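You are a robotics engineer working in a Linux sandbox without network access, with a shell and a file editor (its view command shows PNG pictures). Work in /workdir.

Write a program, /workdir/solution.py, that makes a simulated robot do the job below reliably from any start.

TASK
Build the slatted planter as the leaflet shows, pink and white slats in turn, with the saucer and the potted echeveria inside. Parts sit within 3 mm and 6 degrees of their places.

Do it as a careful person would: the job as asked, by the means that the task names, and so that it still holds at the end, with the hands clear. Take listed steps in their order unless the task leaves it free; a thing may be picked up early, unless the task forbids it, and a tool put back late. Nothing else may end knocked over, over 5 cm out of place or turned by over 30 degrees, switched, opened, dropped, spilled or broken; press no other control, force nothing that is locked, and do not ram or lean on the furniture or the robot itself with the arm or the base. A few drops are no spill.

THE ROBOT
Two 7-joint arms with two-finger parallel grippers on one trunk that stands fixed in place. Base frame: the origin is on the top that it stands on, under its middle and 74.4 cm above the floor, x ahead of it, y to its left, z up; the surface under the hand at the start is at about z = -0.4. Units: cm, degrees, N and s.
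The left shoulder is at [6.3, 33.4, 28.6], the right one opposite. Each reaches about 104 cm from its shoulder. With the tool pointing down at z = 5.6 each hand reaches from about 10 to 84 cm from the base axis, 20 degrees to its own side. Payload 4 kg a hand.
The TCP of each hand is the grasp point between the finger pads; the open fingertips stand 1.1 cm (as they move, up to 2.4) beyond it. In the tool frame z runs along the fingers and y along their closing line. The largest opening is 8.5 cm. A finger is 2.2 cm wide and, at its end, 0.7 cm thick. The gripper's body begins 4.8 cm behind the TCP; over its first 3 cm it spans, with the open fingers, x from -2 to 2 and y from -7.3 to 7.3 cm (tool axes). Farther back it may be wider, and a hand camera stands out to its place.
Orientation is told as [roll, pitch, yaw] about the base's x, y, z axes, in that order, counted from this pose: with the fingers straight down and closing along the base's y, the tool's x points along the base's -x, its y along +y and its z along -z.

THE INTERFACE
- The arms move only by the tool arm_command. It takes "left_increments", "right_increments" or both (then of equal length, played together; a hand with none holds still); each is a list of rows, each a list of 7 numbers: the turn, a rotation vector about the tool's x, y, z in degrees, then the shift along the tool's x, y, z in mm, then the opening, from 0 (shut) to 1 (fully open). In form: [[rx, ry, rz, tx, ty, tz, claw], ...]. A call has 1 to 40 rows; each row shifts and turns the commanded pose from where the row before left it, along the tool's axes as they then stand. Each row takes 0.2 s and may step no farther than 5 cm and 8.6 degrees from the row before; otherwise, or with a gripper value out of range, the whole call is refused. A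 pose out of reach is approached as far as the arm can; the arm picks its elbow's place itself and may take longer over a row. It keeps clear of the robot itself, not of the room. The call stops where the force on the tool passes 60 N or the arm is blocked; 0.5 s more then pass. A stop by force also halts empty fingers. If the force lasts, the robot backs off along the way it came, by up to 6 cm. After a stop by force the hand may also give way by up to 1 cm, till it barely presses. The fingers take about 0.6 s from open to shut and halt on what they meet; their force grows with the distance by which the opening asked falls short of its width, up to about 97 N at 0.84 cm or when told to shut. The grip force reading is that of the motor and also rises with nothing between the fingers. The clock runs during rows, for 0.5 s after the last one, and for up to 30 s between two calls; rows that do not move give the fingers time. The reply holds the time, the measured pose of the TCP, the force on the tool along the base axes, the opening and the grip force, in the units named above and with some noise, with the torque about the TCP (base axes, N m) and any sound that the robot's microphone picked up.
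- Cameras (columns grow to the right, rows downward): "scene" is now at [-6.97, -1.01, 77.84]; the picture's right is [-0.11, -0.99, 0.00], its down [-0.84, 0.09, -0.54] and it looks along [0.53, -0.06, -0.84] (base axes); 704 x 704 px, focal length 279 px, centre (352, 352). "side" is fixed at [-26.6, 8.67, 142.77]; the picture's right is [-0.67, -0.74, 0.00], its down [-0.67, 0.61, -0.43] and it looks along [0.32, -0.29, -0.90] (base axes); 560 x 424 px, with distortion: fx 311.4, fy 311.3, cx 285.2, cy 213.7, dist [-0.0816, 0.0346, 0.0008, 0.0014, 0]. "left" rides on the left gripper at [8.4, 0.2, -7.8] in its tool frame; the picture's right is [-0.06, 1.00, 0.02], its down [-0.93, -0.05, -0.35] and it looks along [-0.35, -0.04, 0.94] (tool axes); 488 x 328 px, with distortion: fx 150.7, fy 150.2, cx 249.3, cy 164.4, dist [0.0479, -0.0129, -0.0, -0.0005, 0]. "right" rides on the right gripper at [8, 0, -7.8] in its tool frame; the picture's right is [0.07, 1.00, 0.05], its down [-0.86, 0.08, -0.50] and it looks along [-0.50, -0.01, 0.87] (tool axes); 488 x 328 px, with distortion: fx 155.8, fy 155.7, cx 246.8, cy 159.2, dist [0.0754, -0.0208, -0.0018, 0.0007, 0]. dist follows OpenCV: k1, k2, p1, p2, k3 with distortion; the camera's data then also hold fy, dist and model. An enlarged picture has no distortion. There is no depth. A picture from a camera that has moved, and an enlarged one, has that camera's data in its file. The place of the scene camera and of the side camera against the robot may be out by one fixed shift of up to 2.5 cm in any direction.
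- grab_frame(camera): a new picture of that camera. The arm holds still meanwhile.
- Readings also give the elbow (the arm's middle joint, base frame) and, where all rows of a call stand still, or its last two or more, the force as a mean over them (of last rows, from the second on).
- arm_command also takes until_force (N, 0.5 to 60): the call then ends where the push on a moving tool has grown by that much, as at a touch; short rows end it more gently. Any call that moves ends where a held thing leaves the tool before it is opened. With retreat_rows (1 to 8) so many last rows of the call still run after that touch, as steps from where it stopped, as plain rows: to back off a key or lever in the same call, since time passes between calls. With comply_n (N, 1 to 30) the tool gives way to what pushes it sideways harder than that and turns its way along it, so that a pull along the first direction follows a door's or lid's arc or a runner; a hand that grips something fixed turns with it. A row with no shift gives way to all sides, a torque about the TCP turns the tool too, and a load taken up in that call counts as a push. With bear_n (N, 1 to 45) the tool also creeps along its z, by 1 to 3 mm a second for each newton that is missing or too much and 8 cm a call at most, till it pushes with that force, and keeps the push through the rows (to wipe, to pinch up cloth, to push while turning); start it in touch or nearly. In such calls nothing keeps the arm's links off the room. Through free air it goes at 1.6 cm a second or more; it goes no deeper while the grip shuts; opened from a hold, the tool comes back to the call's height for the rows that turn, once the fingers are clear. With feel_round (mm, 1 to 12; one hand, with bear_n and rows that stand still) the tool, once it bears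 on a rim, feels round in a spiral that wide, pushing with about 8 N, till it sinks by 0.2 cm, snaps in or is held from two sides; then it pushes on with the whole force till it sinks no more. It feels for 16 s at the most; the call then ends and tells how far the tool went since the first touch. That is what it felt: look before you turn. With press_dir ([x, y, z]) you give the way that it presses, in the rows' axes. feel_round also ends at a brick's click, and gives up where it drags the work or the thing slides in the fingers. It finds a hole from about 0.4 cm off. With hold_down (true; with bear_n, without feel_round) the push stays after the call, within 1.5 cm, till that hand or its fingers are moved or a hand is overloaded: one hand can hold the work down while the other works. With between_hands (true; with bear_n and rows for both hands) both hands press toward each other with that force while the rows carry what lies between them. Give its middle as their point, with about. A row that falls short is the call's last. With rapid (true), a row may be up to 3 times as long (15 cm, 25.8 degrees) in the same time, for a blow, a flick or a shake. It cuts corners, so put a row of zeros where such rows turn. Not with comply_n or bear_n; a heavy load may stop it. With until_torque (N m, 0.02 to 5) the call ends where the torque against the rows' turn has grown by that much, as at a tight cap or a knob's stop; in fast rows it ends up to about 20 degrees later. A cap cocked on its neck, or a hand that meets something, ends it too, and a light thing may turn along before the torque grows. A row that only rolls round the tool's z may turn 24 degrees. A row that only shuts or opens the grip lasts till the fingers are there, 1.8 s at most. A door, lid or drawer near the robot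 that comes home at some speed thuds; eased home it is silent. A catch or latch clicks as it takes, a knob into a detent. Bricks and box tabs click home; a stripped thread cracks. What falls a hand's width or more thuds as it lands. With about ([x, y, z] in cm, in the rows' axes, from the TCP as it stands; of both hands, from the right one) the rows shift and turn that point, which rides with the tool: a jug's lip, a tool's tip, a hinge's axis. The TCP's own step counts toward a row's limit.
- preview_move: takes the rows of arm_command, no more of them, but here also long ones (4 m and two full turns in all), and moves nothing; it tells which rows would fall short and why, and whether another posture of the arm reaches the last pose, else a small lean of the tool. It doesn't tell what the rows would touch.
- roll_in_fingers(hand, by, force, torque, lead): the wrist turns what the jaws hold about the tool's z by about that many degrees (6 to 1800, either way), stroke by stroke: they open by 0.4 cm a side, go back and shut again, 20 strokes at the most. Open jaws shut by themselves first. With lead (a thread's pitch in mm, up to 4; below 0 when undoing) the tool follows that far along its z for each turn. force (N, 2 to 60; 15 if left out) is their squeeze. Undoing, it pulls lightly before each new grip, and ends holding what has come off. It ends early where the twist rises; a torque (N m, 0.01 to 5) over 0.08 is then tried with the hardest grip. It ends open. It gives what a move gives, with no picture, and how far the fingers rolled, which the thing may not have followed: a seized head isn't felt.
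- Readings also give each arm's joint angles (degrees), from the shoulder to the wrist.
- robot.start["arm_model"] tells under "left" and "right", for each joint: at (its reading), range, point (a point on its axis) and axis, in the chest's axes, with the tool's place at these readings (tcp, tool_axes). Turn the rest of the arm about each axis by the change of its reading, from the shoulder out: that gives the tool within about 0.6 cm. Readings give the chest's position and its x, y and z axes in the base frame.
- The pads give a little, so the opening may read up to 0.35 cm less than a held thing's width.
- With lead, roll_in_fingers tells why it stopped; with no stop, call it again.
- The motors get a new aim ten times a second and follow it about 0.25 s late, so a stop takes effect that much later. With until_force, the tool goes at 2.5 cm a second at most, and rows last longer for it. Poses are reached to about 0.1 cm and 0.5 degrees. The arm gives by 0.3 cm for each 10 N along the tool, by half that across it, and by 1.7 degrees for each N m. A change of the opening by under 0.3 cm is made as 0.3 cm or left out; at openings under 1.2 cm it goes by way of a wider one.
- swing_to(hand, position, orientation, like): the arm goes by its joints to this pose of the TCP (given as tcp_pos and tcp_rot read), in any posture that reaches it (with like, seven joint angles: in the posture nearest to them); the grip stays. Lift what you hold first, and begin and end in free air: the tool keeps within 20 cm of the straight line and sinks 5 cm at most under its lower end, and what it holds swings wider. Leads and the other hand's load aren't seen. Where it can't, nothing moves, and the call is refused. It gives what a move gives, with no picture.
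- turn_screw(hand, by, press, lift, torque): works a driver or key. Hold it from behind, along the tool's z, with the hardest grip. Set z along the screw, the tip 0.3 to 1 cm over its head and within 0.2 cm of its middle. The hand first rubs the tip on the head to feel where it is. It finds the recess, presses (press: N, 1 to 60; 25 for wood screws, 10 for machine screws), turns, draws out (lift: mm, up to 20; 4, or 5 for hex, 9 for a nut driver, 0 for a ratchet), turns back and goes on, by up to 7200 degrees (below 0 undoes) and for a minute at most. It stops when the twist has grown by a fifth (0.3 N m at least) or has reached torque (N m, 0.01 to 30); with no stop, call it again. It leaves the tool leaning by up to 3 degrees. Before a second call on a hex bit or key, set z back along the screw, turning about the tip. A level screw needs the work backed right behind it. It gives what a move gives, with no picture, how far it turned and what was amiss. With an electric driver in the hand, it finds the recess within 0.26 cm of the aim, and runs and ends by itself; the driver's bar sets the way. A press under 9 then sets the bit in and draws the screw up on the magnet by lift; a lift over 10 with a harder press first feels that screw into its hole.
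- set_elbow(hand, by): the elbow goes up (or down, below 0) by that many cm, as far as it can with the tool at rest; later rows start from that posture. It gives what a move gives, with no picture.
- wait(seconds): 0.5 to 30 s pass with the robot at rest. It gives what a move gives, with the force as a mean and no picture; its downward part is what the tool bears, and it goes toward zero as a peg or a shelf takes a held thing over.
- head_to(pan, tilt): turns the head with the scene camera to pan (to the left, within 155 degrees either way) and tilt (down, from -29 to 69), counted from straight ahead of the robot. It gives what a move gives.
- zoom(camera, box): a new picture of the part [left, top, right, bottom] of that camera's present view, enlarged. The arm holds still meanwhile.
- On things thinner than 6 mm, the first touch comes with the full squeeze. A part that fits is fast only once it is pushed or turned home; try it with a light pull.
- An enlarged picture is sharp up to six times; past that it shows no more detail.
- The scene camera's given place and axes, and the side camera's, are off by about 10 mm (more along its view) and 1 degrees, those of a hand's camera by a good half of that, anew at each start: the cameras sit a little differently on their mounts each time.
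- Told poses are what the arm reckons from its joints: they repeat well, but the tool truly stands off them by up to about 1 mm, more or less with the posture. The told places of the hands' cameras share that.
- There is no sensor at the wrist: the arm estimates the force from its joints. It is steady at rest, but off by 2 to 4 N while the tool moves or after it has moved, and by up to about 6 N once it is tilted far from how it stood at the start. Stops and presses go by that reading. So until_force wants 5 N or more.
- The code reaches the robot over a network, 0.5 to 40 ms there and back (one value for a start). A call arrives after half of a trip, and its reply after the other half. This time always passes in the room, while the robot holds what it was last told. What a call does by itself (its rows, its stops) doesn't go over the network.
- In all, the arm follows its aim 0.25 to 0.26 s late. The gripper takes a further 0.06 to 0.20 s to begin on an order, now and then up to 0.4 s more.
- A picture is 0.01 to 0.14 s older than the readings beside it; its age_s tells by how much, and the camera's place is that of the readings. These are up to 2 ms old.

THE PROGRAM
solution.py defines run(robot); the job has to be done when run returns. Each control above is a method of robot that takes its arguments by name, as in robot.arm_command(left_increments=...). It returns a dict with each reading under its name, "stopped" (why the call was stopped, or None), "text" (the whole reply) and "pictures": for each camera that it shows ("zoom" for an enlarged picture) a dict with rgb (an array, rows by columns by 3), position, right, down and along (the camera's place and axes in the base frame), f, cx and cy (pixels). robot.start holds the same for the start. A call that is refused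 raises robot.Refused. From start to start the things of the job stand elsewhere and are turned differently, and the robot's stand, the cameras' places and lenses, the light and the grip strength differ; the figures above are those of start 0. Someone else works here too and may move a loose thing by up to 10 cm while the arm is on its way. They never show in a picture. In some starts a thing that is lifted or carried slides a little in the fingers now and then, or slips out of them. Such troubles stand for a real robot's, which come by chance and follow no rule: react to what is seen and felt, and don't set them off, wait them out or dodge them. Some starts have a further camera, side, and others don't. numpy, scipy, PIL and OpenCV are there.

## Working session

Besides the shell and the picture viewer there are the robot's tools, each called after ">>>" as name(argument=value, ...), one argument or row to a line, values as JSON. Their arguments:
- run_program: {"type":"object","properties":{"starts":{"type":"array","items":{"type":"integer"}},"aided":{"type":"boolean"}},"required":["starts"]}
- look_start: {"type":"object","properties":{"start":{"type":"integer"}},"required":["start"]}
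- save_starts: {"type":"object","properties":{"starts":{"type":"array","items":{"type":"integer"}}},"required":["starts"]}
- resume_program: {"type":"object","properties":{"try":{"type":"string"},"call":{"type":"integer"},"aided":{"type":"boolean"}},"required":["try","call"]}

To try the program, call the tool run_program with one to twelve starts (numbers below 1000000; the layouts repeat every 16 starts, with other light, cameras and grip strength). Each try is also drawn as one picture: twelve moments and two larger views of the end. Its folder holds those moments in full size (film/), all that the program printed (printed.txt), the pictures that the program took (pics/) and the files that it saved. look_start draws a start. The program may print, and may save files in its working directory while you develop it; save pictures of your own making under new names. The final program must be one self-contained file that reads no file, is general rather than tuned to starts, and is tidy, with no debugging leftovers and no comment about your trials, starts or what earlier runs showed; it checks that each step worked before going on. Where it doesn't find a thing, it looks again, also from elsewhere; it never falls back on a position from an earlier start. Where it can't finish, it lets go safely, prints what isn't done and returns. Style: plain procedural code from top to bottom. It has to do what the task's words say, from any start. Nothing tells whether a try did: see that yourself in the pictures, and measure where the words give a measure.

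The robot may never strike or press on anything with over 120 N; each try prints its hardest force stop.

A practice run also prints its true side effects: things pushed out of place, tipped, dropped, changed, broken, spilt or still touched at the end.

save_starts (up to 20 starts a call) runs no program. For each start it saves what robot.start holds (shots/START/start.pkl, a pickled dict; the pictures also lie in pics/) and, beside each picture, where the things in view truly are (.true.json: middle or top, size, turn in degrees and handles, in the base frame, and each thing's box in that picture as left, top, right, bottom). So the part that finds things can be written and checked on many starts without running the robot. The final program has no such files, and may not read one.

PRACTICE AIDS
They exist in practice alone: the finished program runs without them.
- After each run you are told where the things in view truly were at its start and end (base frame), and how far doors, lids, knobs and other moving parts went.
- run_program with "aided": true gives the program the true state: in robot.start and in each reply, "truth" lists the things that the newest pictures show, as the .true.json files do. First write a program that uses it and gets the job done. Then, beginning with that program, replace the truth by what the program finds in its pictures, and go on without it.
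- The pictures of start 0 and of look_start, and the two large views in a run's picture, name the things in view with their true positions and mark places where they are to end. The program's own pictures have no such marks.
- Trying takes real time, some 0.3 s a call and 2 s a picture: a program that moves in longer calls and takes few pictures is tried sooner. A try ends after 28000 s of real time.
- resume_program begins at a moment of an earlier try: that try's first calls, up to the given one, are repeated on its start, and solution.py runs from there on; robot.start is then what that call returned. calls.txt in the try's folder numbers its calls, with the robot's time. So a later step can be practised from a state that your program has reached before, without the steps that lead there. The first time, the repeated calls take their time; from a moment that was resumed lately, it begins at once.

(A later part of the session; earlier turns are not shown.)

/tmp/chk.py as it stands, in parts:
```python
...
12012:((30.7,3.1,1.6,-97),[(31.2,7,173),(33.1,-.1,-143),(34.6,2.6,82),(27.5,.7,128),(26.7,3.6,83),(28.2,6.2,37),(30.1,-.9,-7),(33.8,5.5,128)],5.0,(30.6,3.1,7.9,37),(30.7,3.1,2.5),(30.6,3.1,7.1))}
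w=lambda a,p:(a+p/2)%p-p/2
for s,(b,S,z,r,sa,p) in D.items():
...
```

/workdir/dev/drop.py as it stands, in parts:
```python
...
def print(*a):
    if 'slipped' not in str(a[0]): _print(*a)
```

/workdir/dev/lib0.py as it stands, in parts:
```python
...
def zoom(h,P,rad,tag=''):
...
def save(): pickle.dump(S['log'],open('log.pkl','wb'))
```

>>> run_program(
  starts=[20000,20001,20002,20003,20005,20006,20007,20008,20009,20010,20014,20015],
)

```text
start 20000: the program ran to its end; ended at 532 s after 404 calls; force stops 0; side effects: none; picture: runs/032_start20000/film.png
truly, at the start (base frame, cm): pink slat middle [26.5, 15.9, 4.3], turned 88.0 degrees; white slat middle [25.4, -14.2, 4.3], turned 88.0 degrees; pink slat middle [26.9, 28.0, 4.3], turned 88.0 degrees; white slat middle [26.8, 24.0, 4.3], turned 88.0 degrees; pink slat middle [25.1, -22.3, 4.3], turned 88.0 degrees; white slat middle [25.3, -18.2, 4.3], turned 88.0 degrees; pink slat middle [26.7, 20.0, 4.3], turned 88.0 degrees; white slat middle [25.6, -10.2, 4.3], turned 88.0 degrees; top ring middle [39.6, 21.5, 1.9], turned -119.0 degrees; drip saucer middle [34.9, -14.4, 1.6], turned 69.0 degrees; potted echeveria middle [32.6, -27.4, 5.7], turned 143.0 degrees; planter leaflet middle [61.6, 3.0, 12.9], turned -91.0 degrees; planter project board middle [34.6, 2.5, 0.8], turned -92.0 degrees; planter base middle [30.8, 2.7, 1.4], turned -92.0 degrees; yellow t-shirt middle [29.1, 58.4, 3.1], its own corners (two of the hem, then the upper outer ends) [[23.0, 56.2, -0.2], [28.2, 60.7, -0.2], [39.6, 56.9, -0.2], [31.4, 54.4, -0.3]], the middle of its top edge [30.6, 56.2, 7.3], 17% lying open
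truly, at the end (base frame, cm): pink slat middle [30.8, 6.7, 4.6], turned 177.0 degrees; white slat middle [33.3, -0.1, 4.6], turned 43.0 degrees; pink slat middle [34.5, 2.6, 4.6], turned 88.0 degrees; white slat middle [27.8, 0.1, 4.6], turned 133.0 degrees; pink slat middle [26.7, 2.9, 4.6], turned 88.0 degrees; white slat middle [28.0, 5.6, 4.6], turned 42.0 degrees; pink slat middle [30.5, -1.2, 4.6], turned 178.0 degrees; white slat middle [33.5, 5.4, 4.6], turned 133.0 degrees; top ring middle [30.6, 2.8, 7.5], turned -137.0 degrees; drip saucer middle [30.7, 2.8, 2.2], turned 96.0 degrees; potted echeveria middle [30.6, 2.8, 6.7], turned -169.0 degrees; yellow t-shirt middle [29.1, 58.4, 3.1], its own corners (two of the hem, then the upper outer ends) [[23.0, 56.2, -0.2], [28.2, 60.7, -0.2], [39.6, 56.9, -0.2], [31.4, 54.4, -0.3]], the middle of its top edge [30.6, 56.2, 7.3], 17% lying open
The planter is built.

start 20001: the program ran to its end; ended at 503 s after 386 calls; force stops 0; side effects: none; picture: runs/032_start20001/film.png
truly, at the start (base frame, cm): pink slat middle [23.4, 18.5, 4.5], turned -78.0 degrees; white slat middle [24.3, 14.4, 4.5], turned -79.0 degrees; pink slat middle [25.2, 10.4, 4.5], turned 103.0 degrees; white slat middle [26.1, 6.3, 4.5], turned 103.0 degrees; pink slat middle [32.0, -20.1, 4.5], turned 103.0 degrees; white slat middle [33.8, -28.2, 4.5], turned 103.0 degrees; pink slat middle [32.9, -24.1, 4.5], turned 103.0 degrees; white slat middle [34.7, -32.2, 4.5], turned -77.0 degrees; top ring middle [39.5, 15.5, 2.0], turned -93.0 degrees; drip saucer middle [50.2, -13.5, 1.6], turned 117.0 degrees; potted echeveria middle [53.8, -27.1, 5.9], turned 96.0 degrees; planter leaflet middle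 [64.4, 1.0, 12.9], turned -77.0 degrees; planter base middle [33.9, -5.8, 1.4], turned -77.0 degrees; planter project board middle [37.8, -4.9, 0.8], turned -77.0 degrees
truly, at the end (base frame, cm): pink slat middle [37.8, -4.9, 4.8], turned -78.0 degrees; white slat middle [31.7, -9.2, 4.8], turned -33.0 degrees; pink slat middle [33.0, -1.8, 4.8], turned 12.0 degrees; white slat middle [36.0, -2.4, 4.8], turned 147.0 degrees; pink slat middle [29.9, -6.6, 4.8], turned 102.0 degrees; white slat middle [37.3, -8.0, 4.8], turned -123.0 degrees; pink slat middle [34.7, -9.7, 4.8], turned 12.0 degrees; white slat middle [30.5, -3.5, 4.8], turned 57.0 degrees; top ring middle [33.9, -5.7, 7.8], turned -123.0 degrees; drip saucer middle [33.8, -5.9, 2.3], turned 99.0 degrees; potted echeveria middle [33.8, -5.8, 7.0], turned 123.0 degrees; cactus middle [14.4, -54.8, 7.7], turned -95.0 degrees; yellow t-shirt middle [18.3, 47.7, 3.2], its own corners (two of the hem, then the upper outer ends) [[12.9, 44.0, -0.2], [16.8, 49.7, -0.2], [28.8, 49.0, -0.2], [21.5, 44.4, -0.2]], the middle of its top edge [20.3, 45.9, 7.3], 17% lying open; brush pot middle [48.3, 54.0, 4.4], turned -54.0 degrees
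The planter is built.

start 20002: the program ran to its end; ended at 530 s after 404 calls; force stops 0; side effects: none; picture: runs/032_start20002/film.png
truly, at the start (base frame, cm): pink slat middle [23.8, 20.7, 4.3], turned -86.0 degrees; white slat middle [22.9, 32.4, 4.3], turned 94.0 degrees; pink slat middle [23.2, 28.5, 4.3], turned 94.0 degrees; white slat middle [26.0, -8.6, 4.3], turned -86.0 degrees; pink slat middle [25.7, -4.7, 4.3], turned 94.0 degrees; white slat middle [26.3, -12.5, 4.3], turned 94.0 degrees; pink slat middle [23.5, 24.6, 4.3], turned 94.0 degrees; white slat middle [26.6, -16.4, 4.3], turned 94.0 degrees; top ring middle [35.3, 28.7, 1.9], turned -71.0 degrees; drip saucer middle [44.2, 12.0, 1.6], turned 30.0 degrees; potted echeveria middle [36.9, -19.4, 5.6], turned 82.0 degrees; brush pot middle [41.4, 65.6, 4.5], turned -17.0 degrees; planter base middle [29.4, 8.4, 1.4], turned -86.0 degrees; planter project board middle [33.1, 8.7, 0.9], turned -86.0 degrees; planter leaflet middle [60.0, 9.3, 13.0], turned -87.0 degrees; yellow t-shirt middle [21.3, 63.6, 3.2], its own corners (two of the hem, then the upper outer ends) [[15.5, 60.6, -0.1], [20.2, 65.7, -0.1], [32.0, 63.3, -0.1], [24.0, 59.8, -0.2]], the middle of its top edge [23.1, 61.5, 7.4], 17% lying open
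truly, at the end (base frame, cm): pink slat middle [29.1, 12.1, 4.6], turned 4.0 degrees; white slat middle [32.3, 5.8, 4.6], turned 49.0 degrees; pink slat middle [25.6, 8.0, 4.6], turned 94.0 degrees; white slat middle [31.9, 11.2, 4.6], turned -41.0 degrees; pink slat middle [29.7, 4.5, 4.6], turned 4.0 degrees; white slat middle [26.9, 5.4, 4.6], turned 139.0 degrees; pink slat middle [33.2, 8.6, 4.6], turned -86.0 degrees; white slat middle [26.5, 10.8, 4.6], turned 49.0 degrees; top ring middle [29.4, 8.3, 7.4], turned -86.0 degrees; drip saucer middle [29.4, 8.4, 2.3], turned 35.0 degrees; potted echeveria middle [29.5, 8.5, 6.6], turned 116.0 degrees; yellow t-shirt middle [21.3, 63.6, 3.2], its own corners (two of the hem, then the upper outer ends) [[15.5, 60.6, -0.1], [20.2, 65.7, -0.1], [32.0, 63.3, -0.1], [24.0, 59.8, -0.2]], the middle of its top edge [23.1, 61.5, 7.4], 17% lying open; brush pot middle [41.4, 65.6, 4.5], turned -17.0 degrees; clear tub middle [-2.1, 58.9, 6.3], turned -49.0 degrees
The planter is built.

start 20003: the program ran to its end; ended at 506 s after 399 calls; force stops 0; side effects: none; picture: runs/032_start20003/film.png
truly, at the start (base frame, cm): pink slat middle [26.1, 11.5, 4.5], turned -82.0 degrees; white slat middle [30.5, -18.4, 4.5], turned -82.0 degrees; pink slat middle [24.9, 19.5, 4.5], turned 98.0 degrees; white slat middle [31.1, -22.4, 4.5], turned -82.0 degrees; pink slat middle [31.7, -26.4, 4.5], turned 98.0 degrees; white slat middle [24.4, 23.5, 4.5], turned -82.0 degrees; pink slat middle [25.5, 15.5, 4.5], turned -82.0 degrees; white slat middle [29.9, -14.4, 4.5], turned 98.0 degrees; top ring middle [38.0, 19.4, 2.1], turned 98.0 degrees; drip saucer middle [43.2, 3.8, 1.8], turned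 95.0 degrees; potted echeveria middle [38.0, -30.3, 5.9], turned -121.0 degrees; planter base middle [32.8, -0.8, 1.6], turned -82.0 degrees; planter project board middle [36.5, -0.2, 1.0], turned -82.0 degrees; planter leaflet middle [62.4, 9.4, 13.1], turned -81.0 degrees
truly, at the end (base frame, cm): pink slat middle [36.8, -0.3, 4.8], turned -82.0 degrees; white slat middle [36.0, -3.2, 4.8], turned -127.0 degrees; pink slat middle [29.0, -1.4, 4.8], turned 98.0 degrees; white slat middle [29.8, 1.5, 4.8], turned -127.0 degrees; pink slat middle [33.4, -4.8, 4.8], turned 8.0 degrees; white slat middle [35.2, 2.2, 4.8], turned -37.0 degrees; pink slat middle [32.4, 3.0, 4.8], turned 8.0 degrees; white slat middle [30.5, -4.0, 4.8], turned -37.0 degrees; top ring middle [32.9, -0.9, 7.7], turned 53.0 degrees; drip saucer middle [32.9, -0.9, 2.4], turned 58.0 degrees; potted echeveria middle [32.9, -0.9, 6.9], turned -69.0 degrees; yellow t-shirt middle [21.0, 53.7, 3.3], its own corners (two of the hem, then the upper outer ends) [[15.4, 50.4, 0.0], [19.7, 55.8, 0.0], [31.6, 54.2, 0.0], [24.0, 50.2, -0.1]], the middle of its top edge [22.9, 51.8, 7.5], 17% lying open
The planter is built.

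start 20005: the program ran to its end; ended at 467 s after 391 calls; force stops 0; side effects: none; picture: runs/032_start20005/film.png
truly, at the start (base frame, cm): pink slat middle [25.1, -22.4, 4.0], turned -99.0 degrees; white slat middle [31.4, 18.2, 4.0], turned 81.0 degrees; pink slat middle [30.2, 10.5, 4.0], turned -99.0 degrees; white slat middle [30.8, 14.3, 4.0], turned -99.0 degrees; pink slat middle [25.7, -18.5, 4.0], turned 81.0 degrees; white slat middle [24.5, -26.2, 4.0], turned 81.0 degrees; pink slat middle [29.6, 6.6, 4.0], turned -99.0 degrees; white slat middle [23.9, -30.1, 4.0], turned 81.0 degrees; top ring middle [41.1, 10.3, 1.6], turned -71.0 degrees; drip saucer middle [45.4, -24.5, 1.3], turned 114.0 degrees; potted echeveria middle [31.1, -34.3, 5.3], turned 7.0 degrees; planter base middle [32.2, -6.7, 1.1], turned -99.0 degrees; planter project board middle [35.9, -7.2, 0.5], turned -99.0 degrees; cactus middle [57.3, -56.8, 7.5], turned 69.0 degrees; planter leaflet middle [62.9, -11.4, 12.7], turned -99.0 degrees
truly, at the end (base frame, cm): pink slat middle [28.5, -6.3, 4.3], turned -98.0 degrees; white slat middle [29.2, -9.1, 4.3], turned 127.0 degrees; pink slat middle [32.9, -3.0, 4.3], turned 172.0 degrees; white slat middle [30.1, -3.7, 4.3], turned -143.0 degrees; pink slat middle [31.8, -10.6, 4.3], turned -8.0 degrees; white slat middle [34.6, -9.8, 4.3], turned 37.0 degrees; pink slat middle [36.1, -7.3, 4.3], turned -98.0 degrees; white slat middle [35.3, -4.5, 4.3], turned 128.0 degrees; top ring middle [32.3, -6.8, 7.1], turned -53.0 degrees; drip saucer middle [32.4, -6.8, 1.9], turned 120.0 degrees; potted echeveria middle [32.4, -6.9, 6.3], turned 44.0 degrees; yellow t-shirt middle [37.0, 48.9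, 2.9], its own corners (two of the hem, then the upper outer ends) [[30.7, 47.4, -0.4], [36.4, 51.3, -0.4], [47.3, 46.2, -0.4], [38.8, 44.6, -0.5]], the middle of its top edge [38.2, 46.5, 7.1], 17% lying open; cactus middle [57.3, -56.8, 7.5], turned 69.0 degrees; clear tub middle [60.9, 44.1, 6.0], turned 37.0 degrees
The planter is built.

start 20006: the program ran to its end; ended at 499 s after 400 calls; force stops 0; side effects: none; picture: runs/032_start20006/film.png
truly, at the start (base frame, cm): pink slat middle [33.3, 27.3, 3.8], turned -103.0 degrees; white slat middle [35.1, 35.1, 3.8], turned -103.0 degrees; pink slat middle [24.0, -13.2, 3.8], turned -103.0 degrees; white slat middle [32.4, 23.5, 3.8], turned 77.0 degrees; pink slat middle [26.6, -1.7, 3.8], turned 77.0 degrees; white slat middle [34.2, 31.2, 3.8], turned 77.0 degrees; pink slat middle [24.8, -9.4, 3.8], turned 77.0 degrees; white slat middle [25.7, -5.5, 3.8], turned 77.0 degrees; top ring middle [46.6, 25.2, 1.3], turned 74.0 degrees; drip saucer middle [35.9, -3.2, 1.0], turned 59.0 degrees; potted echeveria middle [29.7, -17.5, 5.1], turned 38.0 degrees; planter leaflet middle [64.4, 4.6, 12.4], turned -102.0 degrees; planter base middle [34.1, 9.8, 0.8], turned -103.0 degrees; planter project board middle [37.8, 9.0, 0.3], turned -103.0 degrees
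truly, at the end (base frame, cm): pink slat middle [33.1, 6.1, 4.0], turned 167.0 degrees; white slat middle [30.7, 7.9, 4.0], turned 122.0 degrees; pink slat middle [30.3, 10.8, 4.0], turned -103.0 degrees; white slat middle [32.0, 13.2, 4.0], turned -148.0 degrees; pink slat middle [34.9, 13.6, 4.0], turned 167.0 degrees; white slat middle [37.3, 12.0, 4.0], turned -58.0 degrees; pink slat middle [37.8, 9.1, 4.0], turned 76.0 degrees; white slat middle [36.0, 6.6, 4.0], turned -147.0 degrees; top ring middle [34.0, 9.9, 6.9], turned 32.0 degrees; drip saucer middle [34.0, 9.9, 1.7], turned 76.0 degrees; potted echeveria middle [34.1, 10.0, 6.1], turned 70.0 degrees; brush pot middle [16.1, 63.0, 3.9], turned -104.0 degrees; yellow t-shirt middle [42.9, 64.9, 2.6], its own corners (two of the hem, then the upper outer ends) [[36.5, 63.8, -0.7], [42.5, 67.3, -0.7], [53.0, 61.5, -0.7], [44.4, 60.5, -0.8]], the middle of its top edge [43.9, 62.4, 6.8], 17% lying open
The planter is built.

start 20007: the program ran to its end; ended at 521 s after 404 calls; force stops 0; side effects: none; picture: runs/032_start20007/film.png
truly, at the start (base frame, cm): pink slat middle [21.4, 23.1, 4.4], turned 100.0 degrees; white slat middle [22.8, 14.9, 4.4], turned 100.0 degrees; pink slat middle [22.1, 19.0, 4.4], turned 100.0 degrees; white slat middle [23.5, 10.8, 4.4], turned 100.0 degrees; pink slat middle [30.1, -28.4, 4.4], turned -80.0 degrees; white slat middle [28.0, -16.1, 4.4], turned -80.0 degrees; pink slat middle [29.4, -24.3, 4.4], turned 100.0 degrees; white slat middle [28.7, -20.2, 4.4], turned 100.0 degrees; top ring middle [34.7, 18.3, 1.8], turned -101.0 degrees; drip saucer middle [47.1, -3.6, 1.5], turned -68.0 degrees; potted echeveria middle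 [41.9, -28.8, 5.8], turned -48.0 degrees; planter leaflet middle [61.5, 3.4, 12.8], turned -80.0 degrees; planter project board middle [34.6, -1.1, 0.7], turned -80.0 degrees; planter base middle [30.6, -1.8, 1.3], turned -80.0 degrees
truly, at the end (base frame, cm): pink slat middle [34.7, -1.2, 4.7], turned 99.0 degrees; white slat middle [33.1, 1.5, 4.7], turned 144.0 degrees; pink slat middle [30.0, 2.2, 4.7], turned -171.0 degrees; white slat middle [28.3, -5.1, 4.7], turned 144.0 degrees; pink slat middle [31.3, -5.9, 4.7], turned -171.0 degrees; white slat middle [27.4, 0.6, 4.7], turned -126.0 degrees; pink slat middle [26.6, -2.4, 4.7], turned 99.0 degrees; white slat middle [33.9, -4.2, 4.7], turned 53.0 degrees; top ring middle [30.6, -1.8, 7.7], turned -126.0 degrees; drip saucer middle [30.7, -1.8, 2.2], turned -74.0 degrees; potted echeveria middle [30.6, -1.8, 6.9], turned 6.0 degrees; cactus middle [38.8, 58.7, 7.6], turned 117.0 degrees; yellow t-shirt middle [17.8, 52.4, 3.0], its own corners (two of the hem, then the upper outer ends) [[12.3, 49.0, -0.4], [16.5, 54.5, -0.4], [28.4, 53.1, -0.4], [20.8, 49.0, -0.4]], the middle of its top edge [19.7, 50.5, 7.2], 17% lying open
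The planter is built.

start 20008: the program ran to its end; ended at 510 s after 399 calls; force stops 0; side effects: none; picture: runs/032_start20008/film.png
truly, at the start (base frame, cm): pink slat middle [23.7, 16.9, 4.4], turned 91.0 degrees; white slat middle [24.6, -22.8, 4.4], turned 91.0 degrees; pink slat middle [23.5, 25.3, 4.4], turned -89.0 degrees; white slat middle [24.5, -18.6, 4.4], turned 91.0 degrees; pink slat middle [24.4, -14.4, 4.4], turned 91.0 degrees; white slat middle [23.6, 21.1, 4.4], turned -89.0 degrees; pink slat middle [23.8, 12.8, 4.4], turned 91.0 degrees; white slat middle [24.7, -26.9, 4.4], turned 91.0 degrees; top ring middle [38.2, 19.2, 1.9], turned -115.0 degrees; drip saucer middle [31.5, -12.4, 1.6], turned -108.0 degrees; potted echeveria middle [33.4, -21.4, 5.8], turned -122.0 degrees; planter leaflet middle [60.2, -2.6, 12.8], turned -89.0 degrees; cactus middle [61.9, 33.3, 7.6], turned 1.0 degrees; brush pot middle [52.6, 55.3, 4.3], turned 147.0 degrees; planter project board middle [33.0, -0.6, 0.8], turned -89.0 degrees; planter base middle [29.1, -0.7, 1.4], turned -89.0 degrees
truly, at the end (base frame, cm): pink slat middle [33.2, -0.6, 4.7], turned 92.0 degrees; white slat middle [26.1, 2.0, 4.7], turned 47.0 degrees; pink slat middle [29.2, -4.8, 4.7], turned -178.0 degrees; white slat middle [32.1, -3.6, 4.7], turned 47.0 degrees; pink slat middle [25.0, -0.9, 4.7], turned 92.0 degrees; white slat middle [31.9, 2.2, 4.7], turned -43.0 degrees; pink slat middle [29.0, 3.3, 4.7], turned -179.0 degrees; white slat middle [26.3, -3.7, 4.7], turned 137.0 degrees; top ring middle [29.1, -0.8, 7.8], turned -133.0 degrees; drip saucer middle [29.1, -0.8, 2.2], turned -106.0 degrees; potted echeveria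 middle [29.1, -0.8, 6.9], turned -90.0 degrees; yellow t-shirt middle [24.2, 54.8, 3.1], its own corners (two of the hem, then the upper outer ends) [[18.3, 52.2, -0.3], [23.2, 57.0, -0.3], [34.8, 54.0, -0.3], [26.7, 50.9, -0.3]], the middle of its top edge [25.8, 52.7, 7.2], 17% lying open; cactus middle [7.6, 56.5, 7.6], turned -1.0 degrees; brush pot middle [52.6, 55.3, 4.3], turned 147.0 degrees
The planter is built.

start 20009: the program ran to its end; ended at 503 s after 400 calls; force stops 0; side effects: none; picture: runs/032_start20009/film.png
truly, at the start (base frame, cm): pink slat middle [20.9, 24.0, 4.4], turned 101.0 degrees; white slat middle [22.3, 16.3, 4.4], turned 101.0 degrees; pink slat middle [21.6, 20.1, 4.4], turned 101.0 degrees; white slat middle [28.5, -16.6, 4.4], turned 101.0 degrees; pink slat middle [27.8, -12.8, 4.4], turned 101.0 degrees; white slat middle [23.0, 12.4, 4.4], turned -79.0 degrees; pink slat middle [29.2, -20.5, 4.4], turned -79.0 degrees; white slat middle [29.9, -24.3, 4.4], turned 101.0 degrees; top ring middle [35.3, 19.9, 2.0], turned -58.0 degrees; drip saucer middle [42.4, -0.8, 1.7], turned 169.0 degrees; potted echeveria middle [48.3, -23.0, 5.7], turned -116.0 degrees; cactus middle [70.8, -26.0, 7.8], turned -131.0 degrees; planter leaflet middle [60.1, 6.6, 13.1], turned -80.0 degrees; planter project board middle [33.7, 1.4, 0.9], turned -79.0 degrees; planter base middle [30.0, 0.7, 1.5], turned -79.0 degrees; window handle middle [74.3, 13.7, 63.4], turned to 0.0 degrees (shut 0.0, open 90.0)
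truly, at the end (base frame, cm): pink slat middle [29.4, 4.5, 4.7], turned 9.0 degrees; white slat middle [27.8, -2.4, 4.7], turned 144.0 degrees; pink slat middle [26.2, 0.1, 4.7], turned 99.0 degrees; white slat middle [33.1, -1.5, 4.7], turned 54.0 degrees; pink slat middle [30.6, -3.0, 4.7], turned 9.0 degrees; white slat middle [32.2, 3.8, 4.7], turned -36.0 degrees; pink slat middle [33.8, 1.4, 4.7], turned -80.0 degrees; white slat middle [26.9, 3.0, 4.7], turned 55.0 degrees; top ring middle [30.0, 0.7, 7.5], turned -81.0 degrees; drip saucer middle [30.0, 0.7, 2.3], turned 164.0 degrees; potted echeveria middle [29.9, 0.7, 6.7], turned -77.0 degrees; yellow t-shirt middle [16.0, 54.6, 3.3], its own corners (two of the hem, then the upper outer ends) [[10.5, 51.1, -0.1], [14.6, 56.7, -0.1], [26.6, 55.5, -0.1], [19.1, 51.2, -0.1]], the middle of its top edge [17.9, 52.8, 7.5], 17% lying open; brush pot middle [48.9, 56.0, 4.5], turned -176.0 degrees
truly, parts that move: window handle turns from 0 (shut) to 90 (open) degrees: 0 at the start, 0 to 0 on the way, 0 at the end
The planter is built.

start 20010: the program ran to its end; ended at 495 s after 393 calls; force stops 0; side effects: none; picture: runs/032_start20010/film.png
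truly, at the start (base frame, cm): pink slat middle [21.2, -17.2, 3.7], turned 77.0 degrees; white slat middle [23.8, -5.7, 3.7], turned -103.0 degrees; pink slat middle [29.5, 19.2, 3.7], turned 79.0 degrees; white slat middle [31.3, 26.9, 3.7], turned -103.0 degrees; pink slat middle [30.4, 23.1, 3.7], turned -103.0 degrees; white slat middle [22.1, -13.3, 3.7], turned 77.0 degrees; pink slat middle [22.9, -9.5, 3.7], turned 77.0 degrees; white slat middle [32.1, 30.7, 3.7], turned 77.0 degrees; top ring middle [44.9, 21.8, 1.3], turned 98.0 degrees; drip saucer middle [46.4, -1.4, 1.0], turned 135.0 degrees; potted echeveria middle [32.0, -25.1, 5.0], turned -51.0 degrees; planter leaflet middle [63.4, 7.9, 12.4], turned -102.0 degrees; planter base middle [31.2, 5.7, 0.8], turned -103.0 degrees; planter project board middle [34.9, 4.9, 0.2], turned -103.0 degrees; cactus middle [74.7, 43.1, 7.2], turned 127.0 degrees; yellow t-shirt middle [39.9, 60.8, 2.6], its own corners (two of the hem, then the upper outer ends) [[33.5, 59.7, -0.8], [39.4, 63.2, -0.8], [49.9, 57.4, -0.7], [41.4, 56.5, -0.8]], the middle of its top edge [40.9, 58.3, 6.8], 17% lying open
truly, at the end (base frame, cm): pink slat middle [27.5, 6.4, 4.0], turned 78.0 degrees; white slat middle [33.3, 2.4, 4.0], turned -148.0 degrees; pink slat middle [32.0, 9.3, 4.0], turned 167.0 degrees; white slat middle [34.4, 7.7, 4.0], turned -57.0 degrees; pink slat middle [30.4, 1.9, 4.0], turned -13.0 degrees; white slat middle [29.1, 8.8, 4.0], turned 32.0 degrees; pink slat middle [34.9, 4.8, 4.0], turned 78.0 degrees; white slat middle [28.0, 3.6, 4.0], turned -58.0 degrees; top ring middle [31.2, 5.6, 6.8], turned 78.0 degrees; drip saucer middle [31.2, 5.6, 1.6], turned 33.0 degrees; potted echeveria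 middle [31.2, 5.5, 6.0], turned -3.0 degrees; yellow t-shirt middle [39.9, 60.8, 2.6], its own corners (two of the hem, then the upper outer ends) [[33.5, 59.7, -0.8], [39.4, 63.2, -0.8], [49.9, 57.4, -0.7], [41.4, 56.5, -0.8]], the middle of its top edge [40.9, 58.3, 6.8], 17% lying open
The planter is built.

start 20014: the program ran to its end; ended at 510 s after 400 calls; force stops 0; side effects: none; picture: runs/032_start20014/film.png
truly, at the start (base frame, cm): pink slat middle [26.2, -19.4, 4.7], turned 83.0 degrees; white slat middle [31.0, 19.7, 4.7], turned 83.0 degrees; pink slat middle [31.5, 23.8, 4.7], turned 83.0 degrees; white slat middle [30.5, 15.6, 4.7], turned 83.0 degrees; pink slat middle [25.7, -23.6, 4.7], turned -97.0 degrees; white slat middle [32.0, 27.9, 4.7], turned 83.0 degrees; pink slat middle [26.7, -15.3, 4.7], turned 83.0 degrees; white slat middle [27.2, -11.2, 4.7], turned -97.0 degrees; top ring middle [44.4, 20.1, 2.2], turned 57.0 degrees; drip saucer middle [45.9, 2.7, 1.8], turned -127.0 degrees; potted echeveria middle [43.4, -28.3, 6.1], turned 137.0 degrees; planter leaflet middle [64.6, -0.5, 13.1], turned -97.0 degrees; planter project board middle [37.7, 1.1, 1.0], turned -97.0 degrees; planter base middle [33.7, 1.6, 1.6], turned -97.0 degrees
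truly, at the end (base frame, cm): pink slat middle [33.1, -2.3, 5.0], turned -7.0 degrees; white slat middle [36.8, 4.2, 5.0], turned 128.0 degrees; pink slat middle [34.1, 5.7, 5.0], turned 173.0 degrees; white slat middle [31.1, 4.9, 5.0], turned -142.0 degrees; pink slat middle [29.6, 2.2, 5.0], turned -97.0 degrees; white slat middle [30.4, -0.8, 5.0], turned 128.0 degrees; pink slat middle [37.6, 1.2, 5.0], turned 83.0 degrees; white slat middle [36.1, -1.5, 5.0], turned -142.0 degrees; top ring middle [33.6, 1.7, 8.0], turned 38.0 degrees; drip saucer middle [33.6, 1.8, 2.5], turned -119.0 degrees; potted echeveria middle [33.6, 1.7, 7.1], turned -167.0 degrees; yellow t-shirt middle [36.8, 57.3, 3.3], its own corners (two of the hem, then the upper outer ends) [[30.6, 55.5, 0.0], [36.2, 59.6, 0.0], [47.2, 54.9, 0.0], [38.8, 53.1, -0.1]], the middle of its top edge [38.1, 54.9, 7.5], 17% lying open; brush pot middle [64.4, 50.7, 4.6], turned -20.0 degrees
The planter is built.

start 20015: the program ran to its end; ended at 501 s after 395 calls; force stops 0; side effects: none; picture: runs/032_start20015/film.png
truly, at the start (base frame, cm): pink slat middle [31.0, -22.8, 4.4], turned 98.0 degrees; white slat middle [24.3, 22.8, 4.4], turned -82.0 degrees; pink slat middle [24.9, 18.8, 4.4], turned 98.0 degrees; white slat middle [29.8, -14.9, 4.4], turned 98.0 degrees; pink slat middle [26.1, 10.9, 4.4], turned 98.0 degrees; white slat middle [25.5, 14.8, 4.4], turned -82.0 degrees; pink slat middle [30.4, -18.9, 4.4], turned 98.0 degrees; white slat middle [31.6, -26.8, 4.4], turned 98.0 degrees; top ring middle [36.3, 18.8, 2.0], turned -62.0 degrees; drip saucer middle [45.9, 3.7, 1.7], turned 18.0 degrees; potted echeveria middle [47.7, -21.8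, 5.8], turned 56.0 degrees; planter base middle [32.7, -1.3, 1.5], turned -82.0 degrees; planter project board middle [36.4, -0.8, 0.9], turned -82.0 degrees; planter leaflet middle [63.4, 3.1, 13.0], turned -82.0 degrees
truly, at the end (base frame, cm): pink slat middle [36.5, -0.8, 4.7], turned 98.0 degrees; white slat middle [30.3, -4.4, 4.7], turned -37.0 degrees; pink slat middle [28.8, -1.9, 4.7], turned 98.0 degrees; white slat middle [35.8, -3.7, 4.7], turned 53.0 degrees; pink slat middle [32.1, 2.6, 4.7], turned -172.0 degrees; white slat middle [35.0, 1.8, 4.7], turned -37.0 degrees; pink slat middle [33.2, -5.2, 4.7], turned 8.0 degrees; white slat middle [29.5, 1.0, 4.7], turned 53.0 degrees; top ring middle [32.7, -1.3, 7.6], turned -82.0 degrees; drip saucer middle [32.7, -1.4, 2.4], turned 11.0 degrees; potted echeveria middle [32.5, -1.3, 6.8], turned 94.0 degrees; yellow t-shirt middle [20.9, 53.2, 3.3], its own corners (two of the hem, then the upper outer ends) [[15.4, 49.9, -0.1], [19.7, 55.3, -0.1], [31.6, 53.6, -0.1], [23.9, 49.6, -0.1]], the middle of its top edge [22.8, 51.2, 7.5], 17% lying open; clear tub middle [46.9, 59.4, 6.3], turned -69.0 degrees; cactus middle [1.9, 50.1, 7.8], turned -174.0 degrees; cactus middle [60.9, 45.3, 7.8], turned 130.0 degrees
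The planter is built.
```

```bash
cd /workdir && md5sum solution.py runs/032_start20000/solution.py && python - <<'E'
import numpy as np, glob
D={
20000:((30.8,2.7,1.4,-92),[(30.8,6.7,177),(33.3,-.1,43),(34.5,2.6,88),(27.8,.1,133),(26.7,2.9,88),(28,5.6,42),(30.5,-1.2,178),(33.5,5.4,133)],4.6,(30.6,2.8,7.5,-137),(30.7,2.8,2.2),(30.6,2.8,6.7)),
20001:((33.9,-5.8,1.4,-77),[(37.8,-4.9,-78),(31.7,-9.2,-33),(33,-1.8,12),(36,-2.4,147),(29.9,-6.6,102),(37.3,-8,-123),(34.7,-9.7,12),(30.5,-3.5,57)],4.8,(33.9,-5.7,7.8,-123),(33.8,-5.9,2.3),(33.8,-5.8,7)),
20002:((29.4,8.4,1.4,-86),[(29.1,12.1,4),(32.3,5.8,49),(25.6,8,94),(31.9,11.2,-41),(29.7,4.5,4),(26.9,5.4,139),(33.2,8.6,-86),(26.5,10.8,49)],4.6,(29.4,8.3,7.4,-86),(29.4,8.4,2.3),(29.5,8.5,6.6)),
20003:((32.8,-.8,1.6,-82),[(36.8,-.3,-82),(36,-3.2,-127),(29,-1.4,98),(29.8,1.5,-127),(33.4,-4.8,8),(35.2,2.2,-37),(32.4,3,8),(30.5,-4,-37)],4.8,(32.9,-.9,7.7,53),(32.9,-.9,2.4),(32.9,-.9,6.9)),
20005:((32.2,-6.7,1.1,-99),[(28.5,-6.3,-98),(29.2,-9.1,127),(32.9,-3,172),(30.1,-3.7,-143),(31.8,-10.6,-8),(34.6,-9.8,37),(36.1,-7.3,-98),(35.3,-4.5,128)],4.3,(32.3,-6.8,7.1,-53),(32.4,-6.8,1.9),(32.4,-6.9,6.3)),
20006:((34.1,9.8,.8,-103),[(33.1,6.1,167),(30.7,7.9,122),(30.3,10.8,-103),(32,13.2,-148),(34.9,13.6,167),(37.3,12,-58),(37.8,9.1,76),(36,6.6,-147)],4.0,(34,9.9,6.9,32),(34,9.9,1.7),(34.1,10,6.1)),
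20007:((30.6,-1.8,1.3,-80),[(34.7,-1.2,99),(33.1,1.5,144),(30,2.2,-171),(28.3,-5.1,144),(31.3,-5.9,-171),(27.4,.6,-126),(26.6,-2.4,99),(33.9,-4.2,53)],4.7,(30.6,-1.8,7.7,-126),(30.7,-1.8,2.2),(30.6,-1.8,6.9)),
20008:((29.1,-.7,1.4,-89),[(33.2,-.6,92),(26.1,2,47),(29.2,-4.8,-178),(32.1,-3.6,47),(25,-.9,92),(31.9,2.2,-43),(29,3.3,-179),(26.3,-3.7,137)],4.7,(29.1,-.8,7.8,-133),(29.1,-.8,2.2),(29.1,-.8,6.9)),
20009:((30,.7,1.5,-79),[(29.4,4.5,9),(27.8,-2.4,144),(26.2,.1,99),(33.1,-1.5,54),(30.6,-3,9),(32.2,3.8,-36),(33.8,1.4,-80),(26.9,3,55)],4.7,(30,.7,7.5,-81),(30,.7,2.3),(29.9,.7,6.7)),
20010:((31.2,5.7,.8,-103),[(27.5,6.4,78),(33.3,2.4,-148),(32,9.3,167),(34.4,7.7,-57),(30.4,1.9,-13),(29.1,8.8,32),(34.9,4.8,78),(28,3.6,-58)],4.0,(31.2,5.6,6.8,78),(31.2,5.6,1.6),(31.2,5.5,6)),
20014:((33.7,1.6,1.6,-97),[(33.1,-2.3,-7),(36.8,4.2,128),(34.1,5.7,173),(31.1,4.9,-142),(29.6,2.2,-97),(30.4,-.8,128),(37.6,1.2,83),(36.1,-1.5,-142)],5.0,(33.6,1.7,8,38),(33.6,1.8,2.5),(33.6,1.7,7.1)),
20015:((32.7,-1.3,1.5,-82),[(36.5,-.8,98),(30.3,-4.4,-37),(28.8,-1.9,98),(35.8,-3.7,53),(32.1,2.6,-172),(35,1.8,-37),(33.2,-5.2,8),(29.5,1,53)],4.7,(32.7,-1.3,7.6,-82),(32.7,-1.4,2.4),(32.5,-1.3,6.8))}
src=open('/tmp/chk.py').read(); exec(src[src.index('w=lambda'):])
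from PIL import Image, ImageDraw
m=Image.new('RGB',(4*300,3*202))
for i,s in enumerate(D):
    f=sorted(glob.glob(f'runs/032_start{s}/pics/*zoom.png'))
    c=[l.split()[-1] for l in open(f'runs/032_start{s}/calls.txt')]
    print(s,'zooms',len(f),end='; ')
    im=Image.open(f[-1]).convert('RGB').resize((300,202)); ImageDraw.Draw(im).text((4,4),str(s),fill='yellow'); m.paste(im,(i%4*300,i//4*202))
m.save('/tmp/final.png')
E
```

```text
d299558da2d3b057ae24c4ae34b77d58  solution.py
d299558da2d3b057ae24c4ae34b77d58  runs/032_start20000/solution.py
20000 alt True slat 0.05 cm 1 deg ring 0.06 0 deg saucer 0.08 pot 0.06 base moved 0.17 z [3.2 0.8 6.1 5.3]
20001 alt True slat 0.14 cm 1 deg ring 0.07 1 deg saucer 0.15 pot 0.07 base moved 0.05 z [3.4 0.9 6.4 5.6]
20002 alt True slat 0.04 cm 0 deg ring 0.00 0 deg saucer 0.10 pot 0.22 base moved 0.10 z [3.2 0.9 6.  5.2]
20003 alt True slat 0.07 cm 0 deg ring 0.03 0 deg saucer 0.03 pot 0.03 base moved 0.12 z [3.2 0.8 6.1 5.3]
20005 alt True slat 0.12 cm 2 deg ring 0.02 1 deg saucer 0.09 pot 0.14 base moved 0.14 z [3.2 0.8 6.  5.2]
20006 alt True slat 0.08 cm 1 deg ring 0.02 0 deg saucer 0.02 pot 0.12 base moved 0.14 z [3.2 0.9 6.1 5.3]
20007 alt True slat 0.13 cm 2 deg ring 0.06 1 deg saucer 0.04 pot 0.06 base moved 0.06 z [3.4 0.9 6.4 5.6]
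20008 alt True slat 0.10 cm 1 deg ring 0.04 1 deg saucer 0.04 pot 0.04 base moved 0.06 z [3.3 0.8 6.4 5.5]
20009 alt True slat 0.14 cm 2 deg ring 0.04 2 deg saucer 0.04 pot 0.11 base moved 0.04 z [3.2 0.8 6.  5.2]
20010 alt True slat 0.09 cm 1 deg ring 0.01 1 deg saucer 0.01 pot 0.11 base moved 0.09 z [3.2 0.8 6.  5.2]
20014 alt True slat 0.02 cm 0 deg ring 0.00 0 deg saucer 0.10 pot 0.00 base moved 0.14 z [3.4 0.9 6.4 5.5]
20015 alt True slat 0.05 cm 0 deg ring 0.06 0 deg saucer 0.09 pot 0.15 base moved 0.06 z [3.2 0.9 6.1 5.3]
20000 zooms 113; 20001 zooms 110; 20002 zooms 114; 20003 zooms 113; 20005 zooms 116; 20006 zooms 116; 20007 zooms 112; 20008 zooms 118; 20009 zooms 112; 20010 zooms 111; 20014 zooms 114; 20015 zooms 112; 
```

View /tmp/final.png

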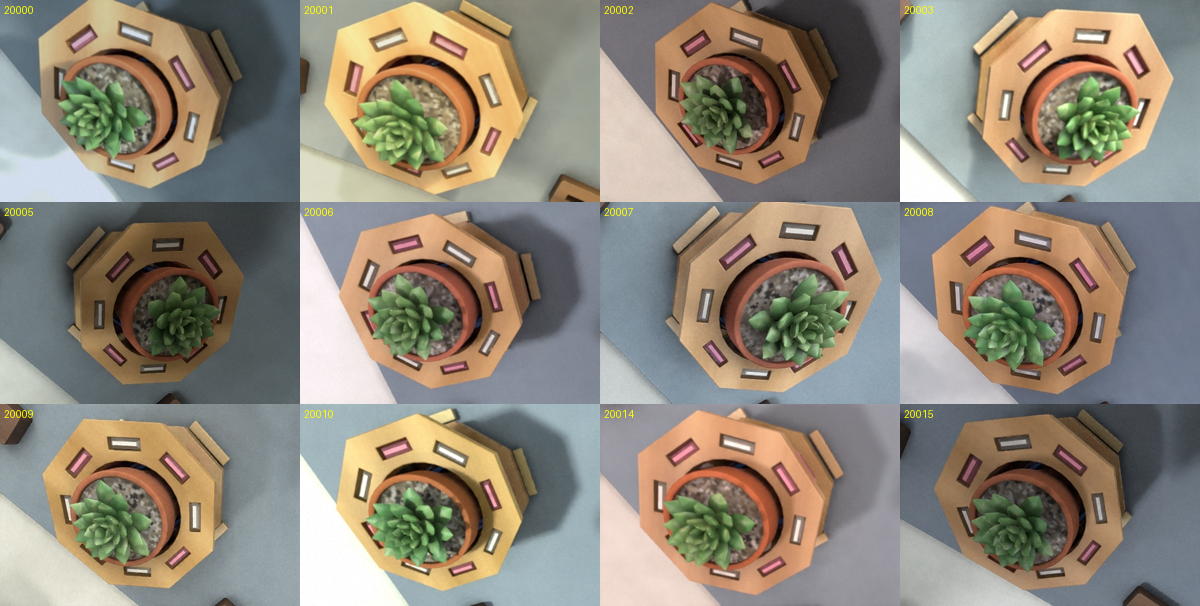

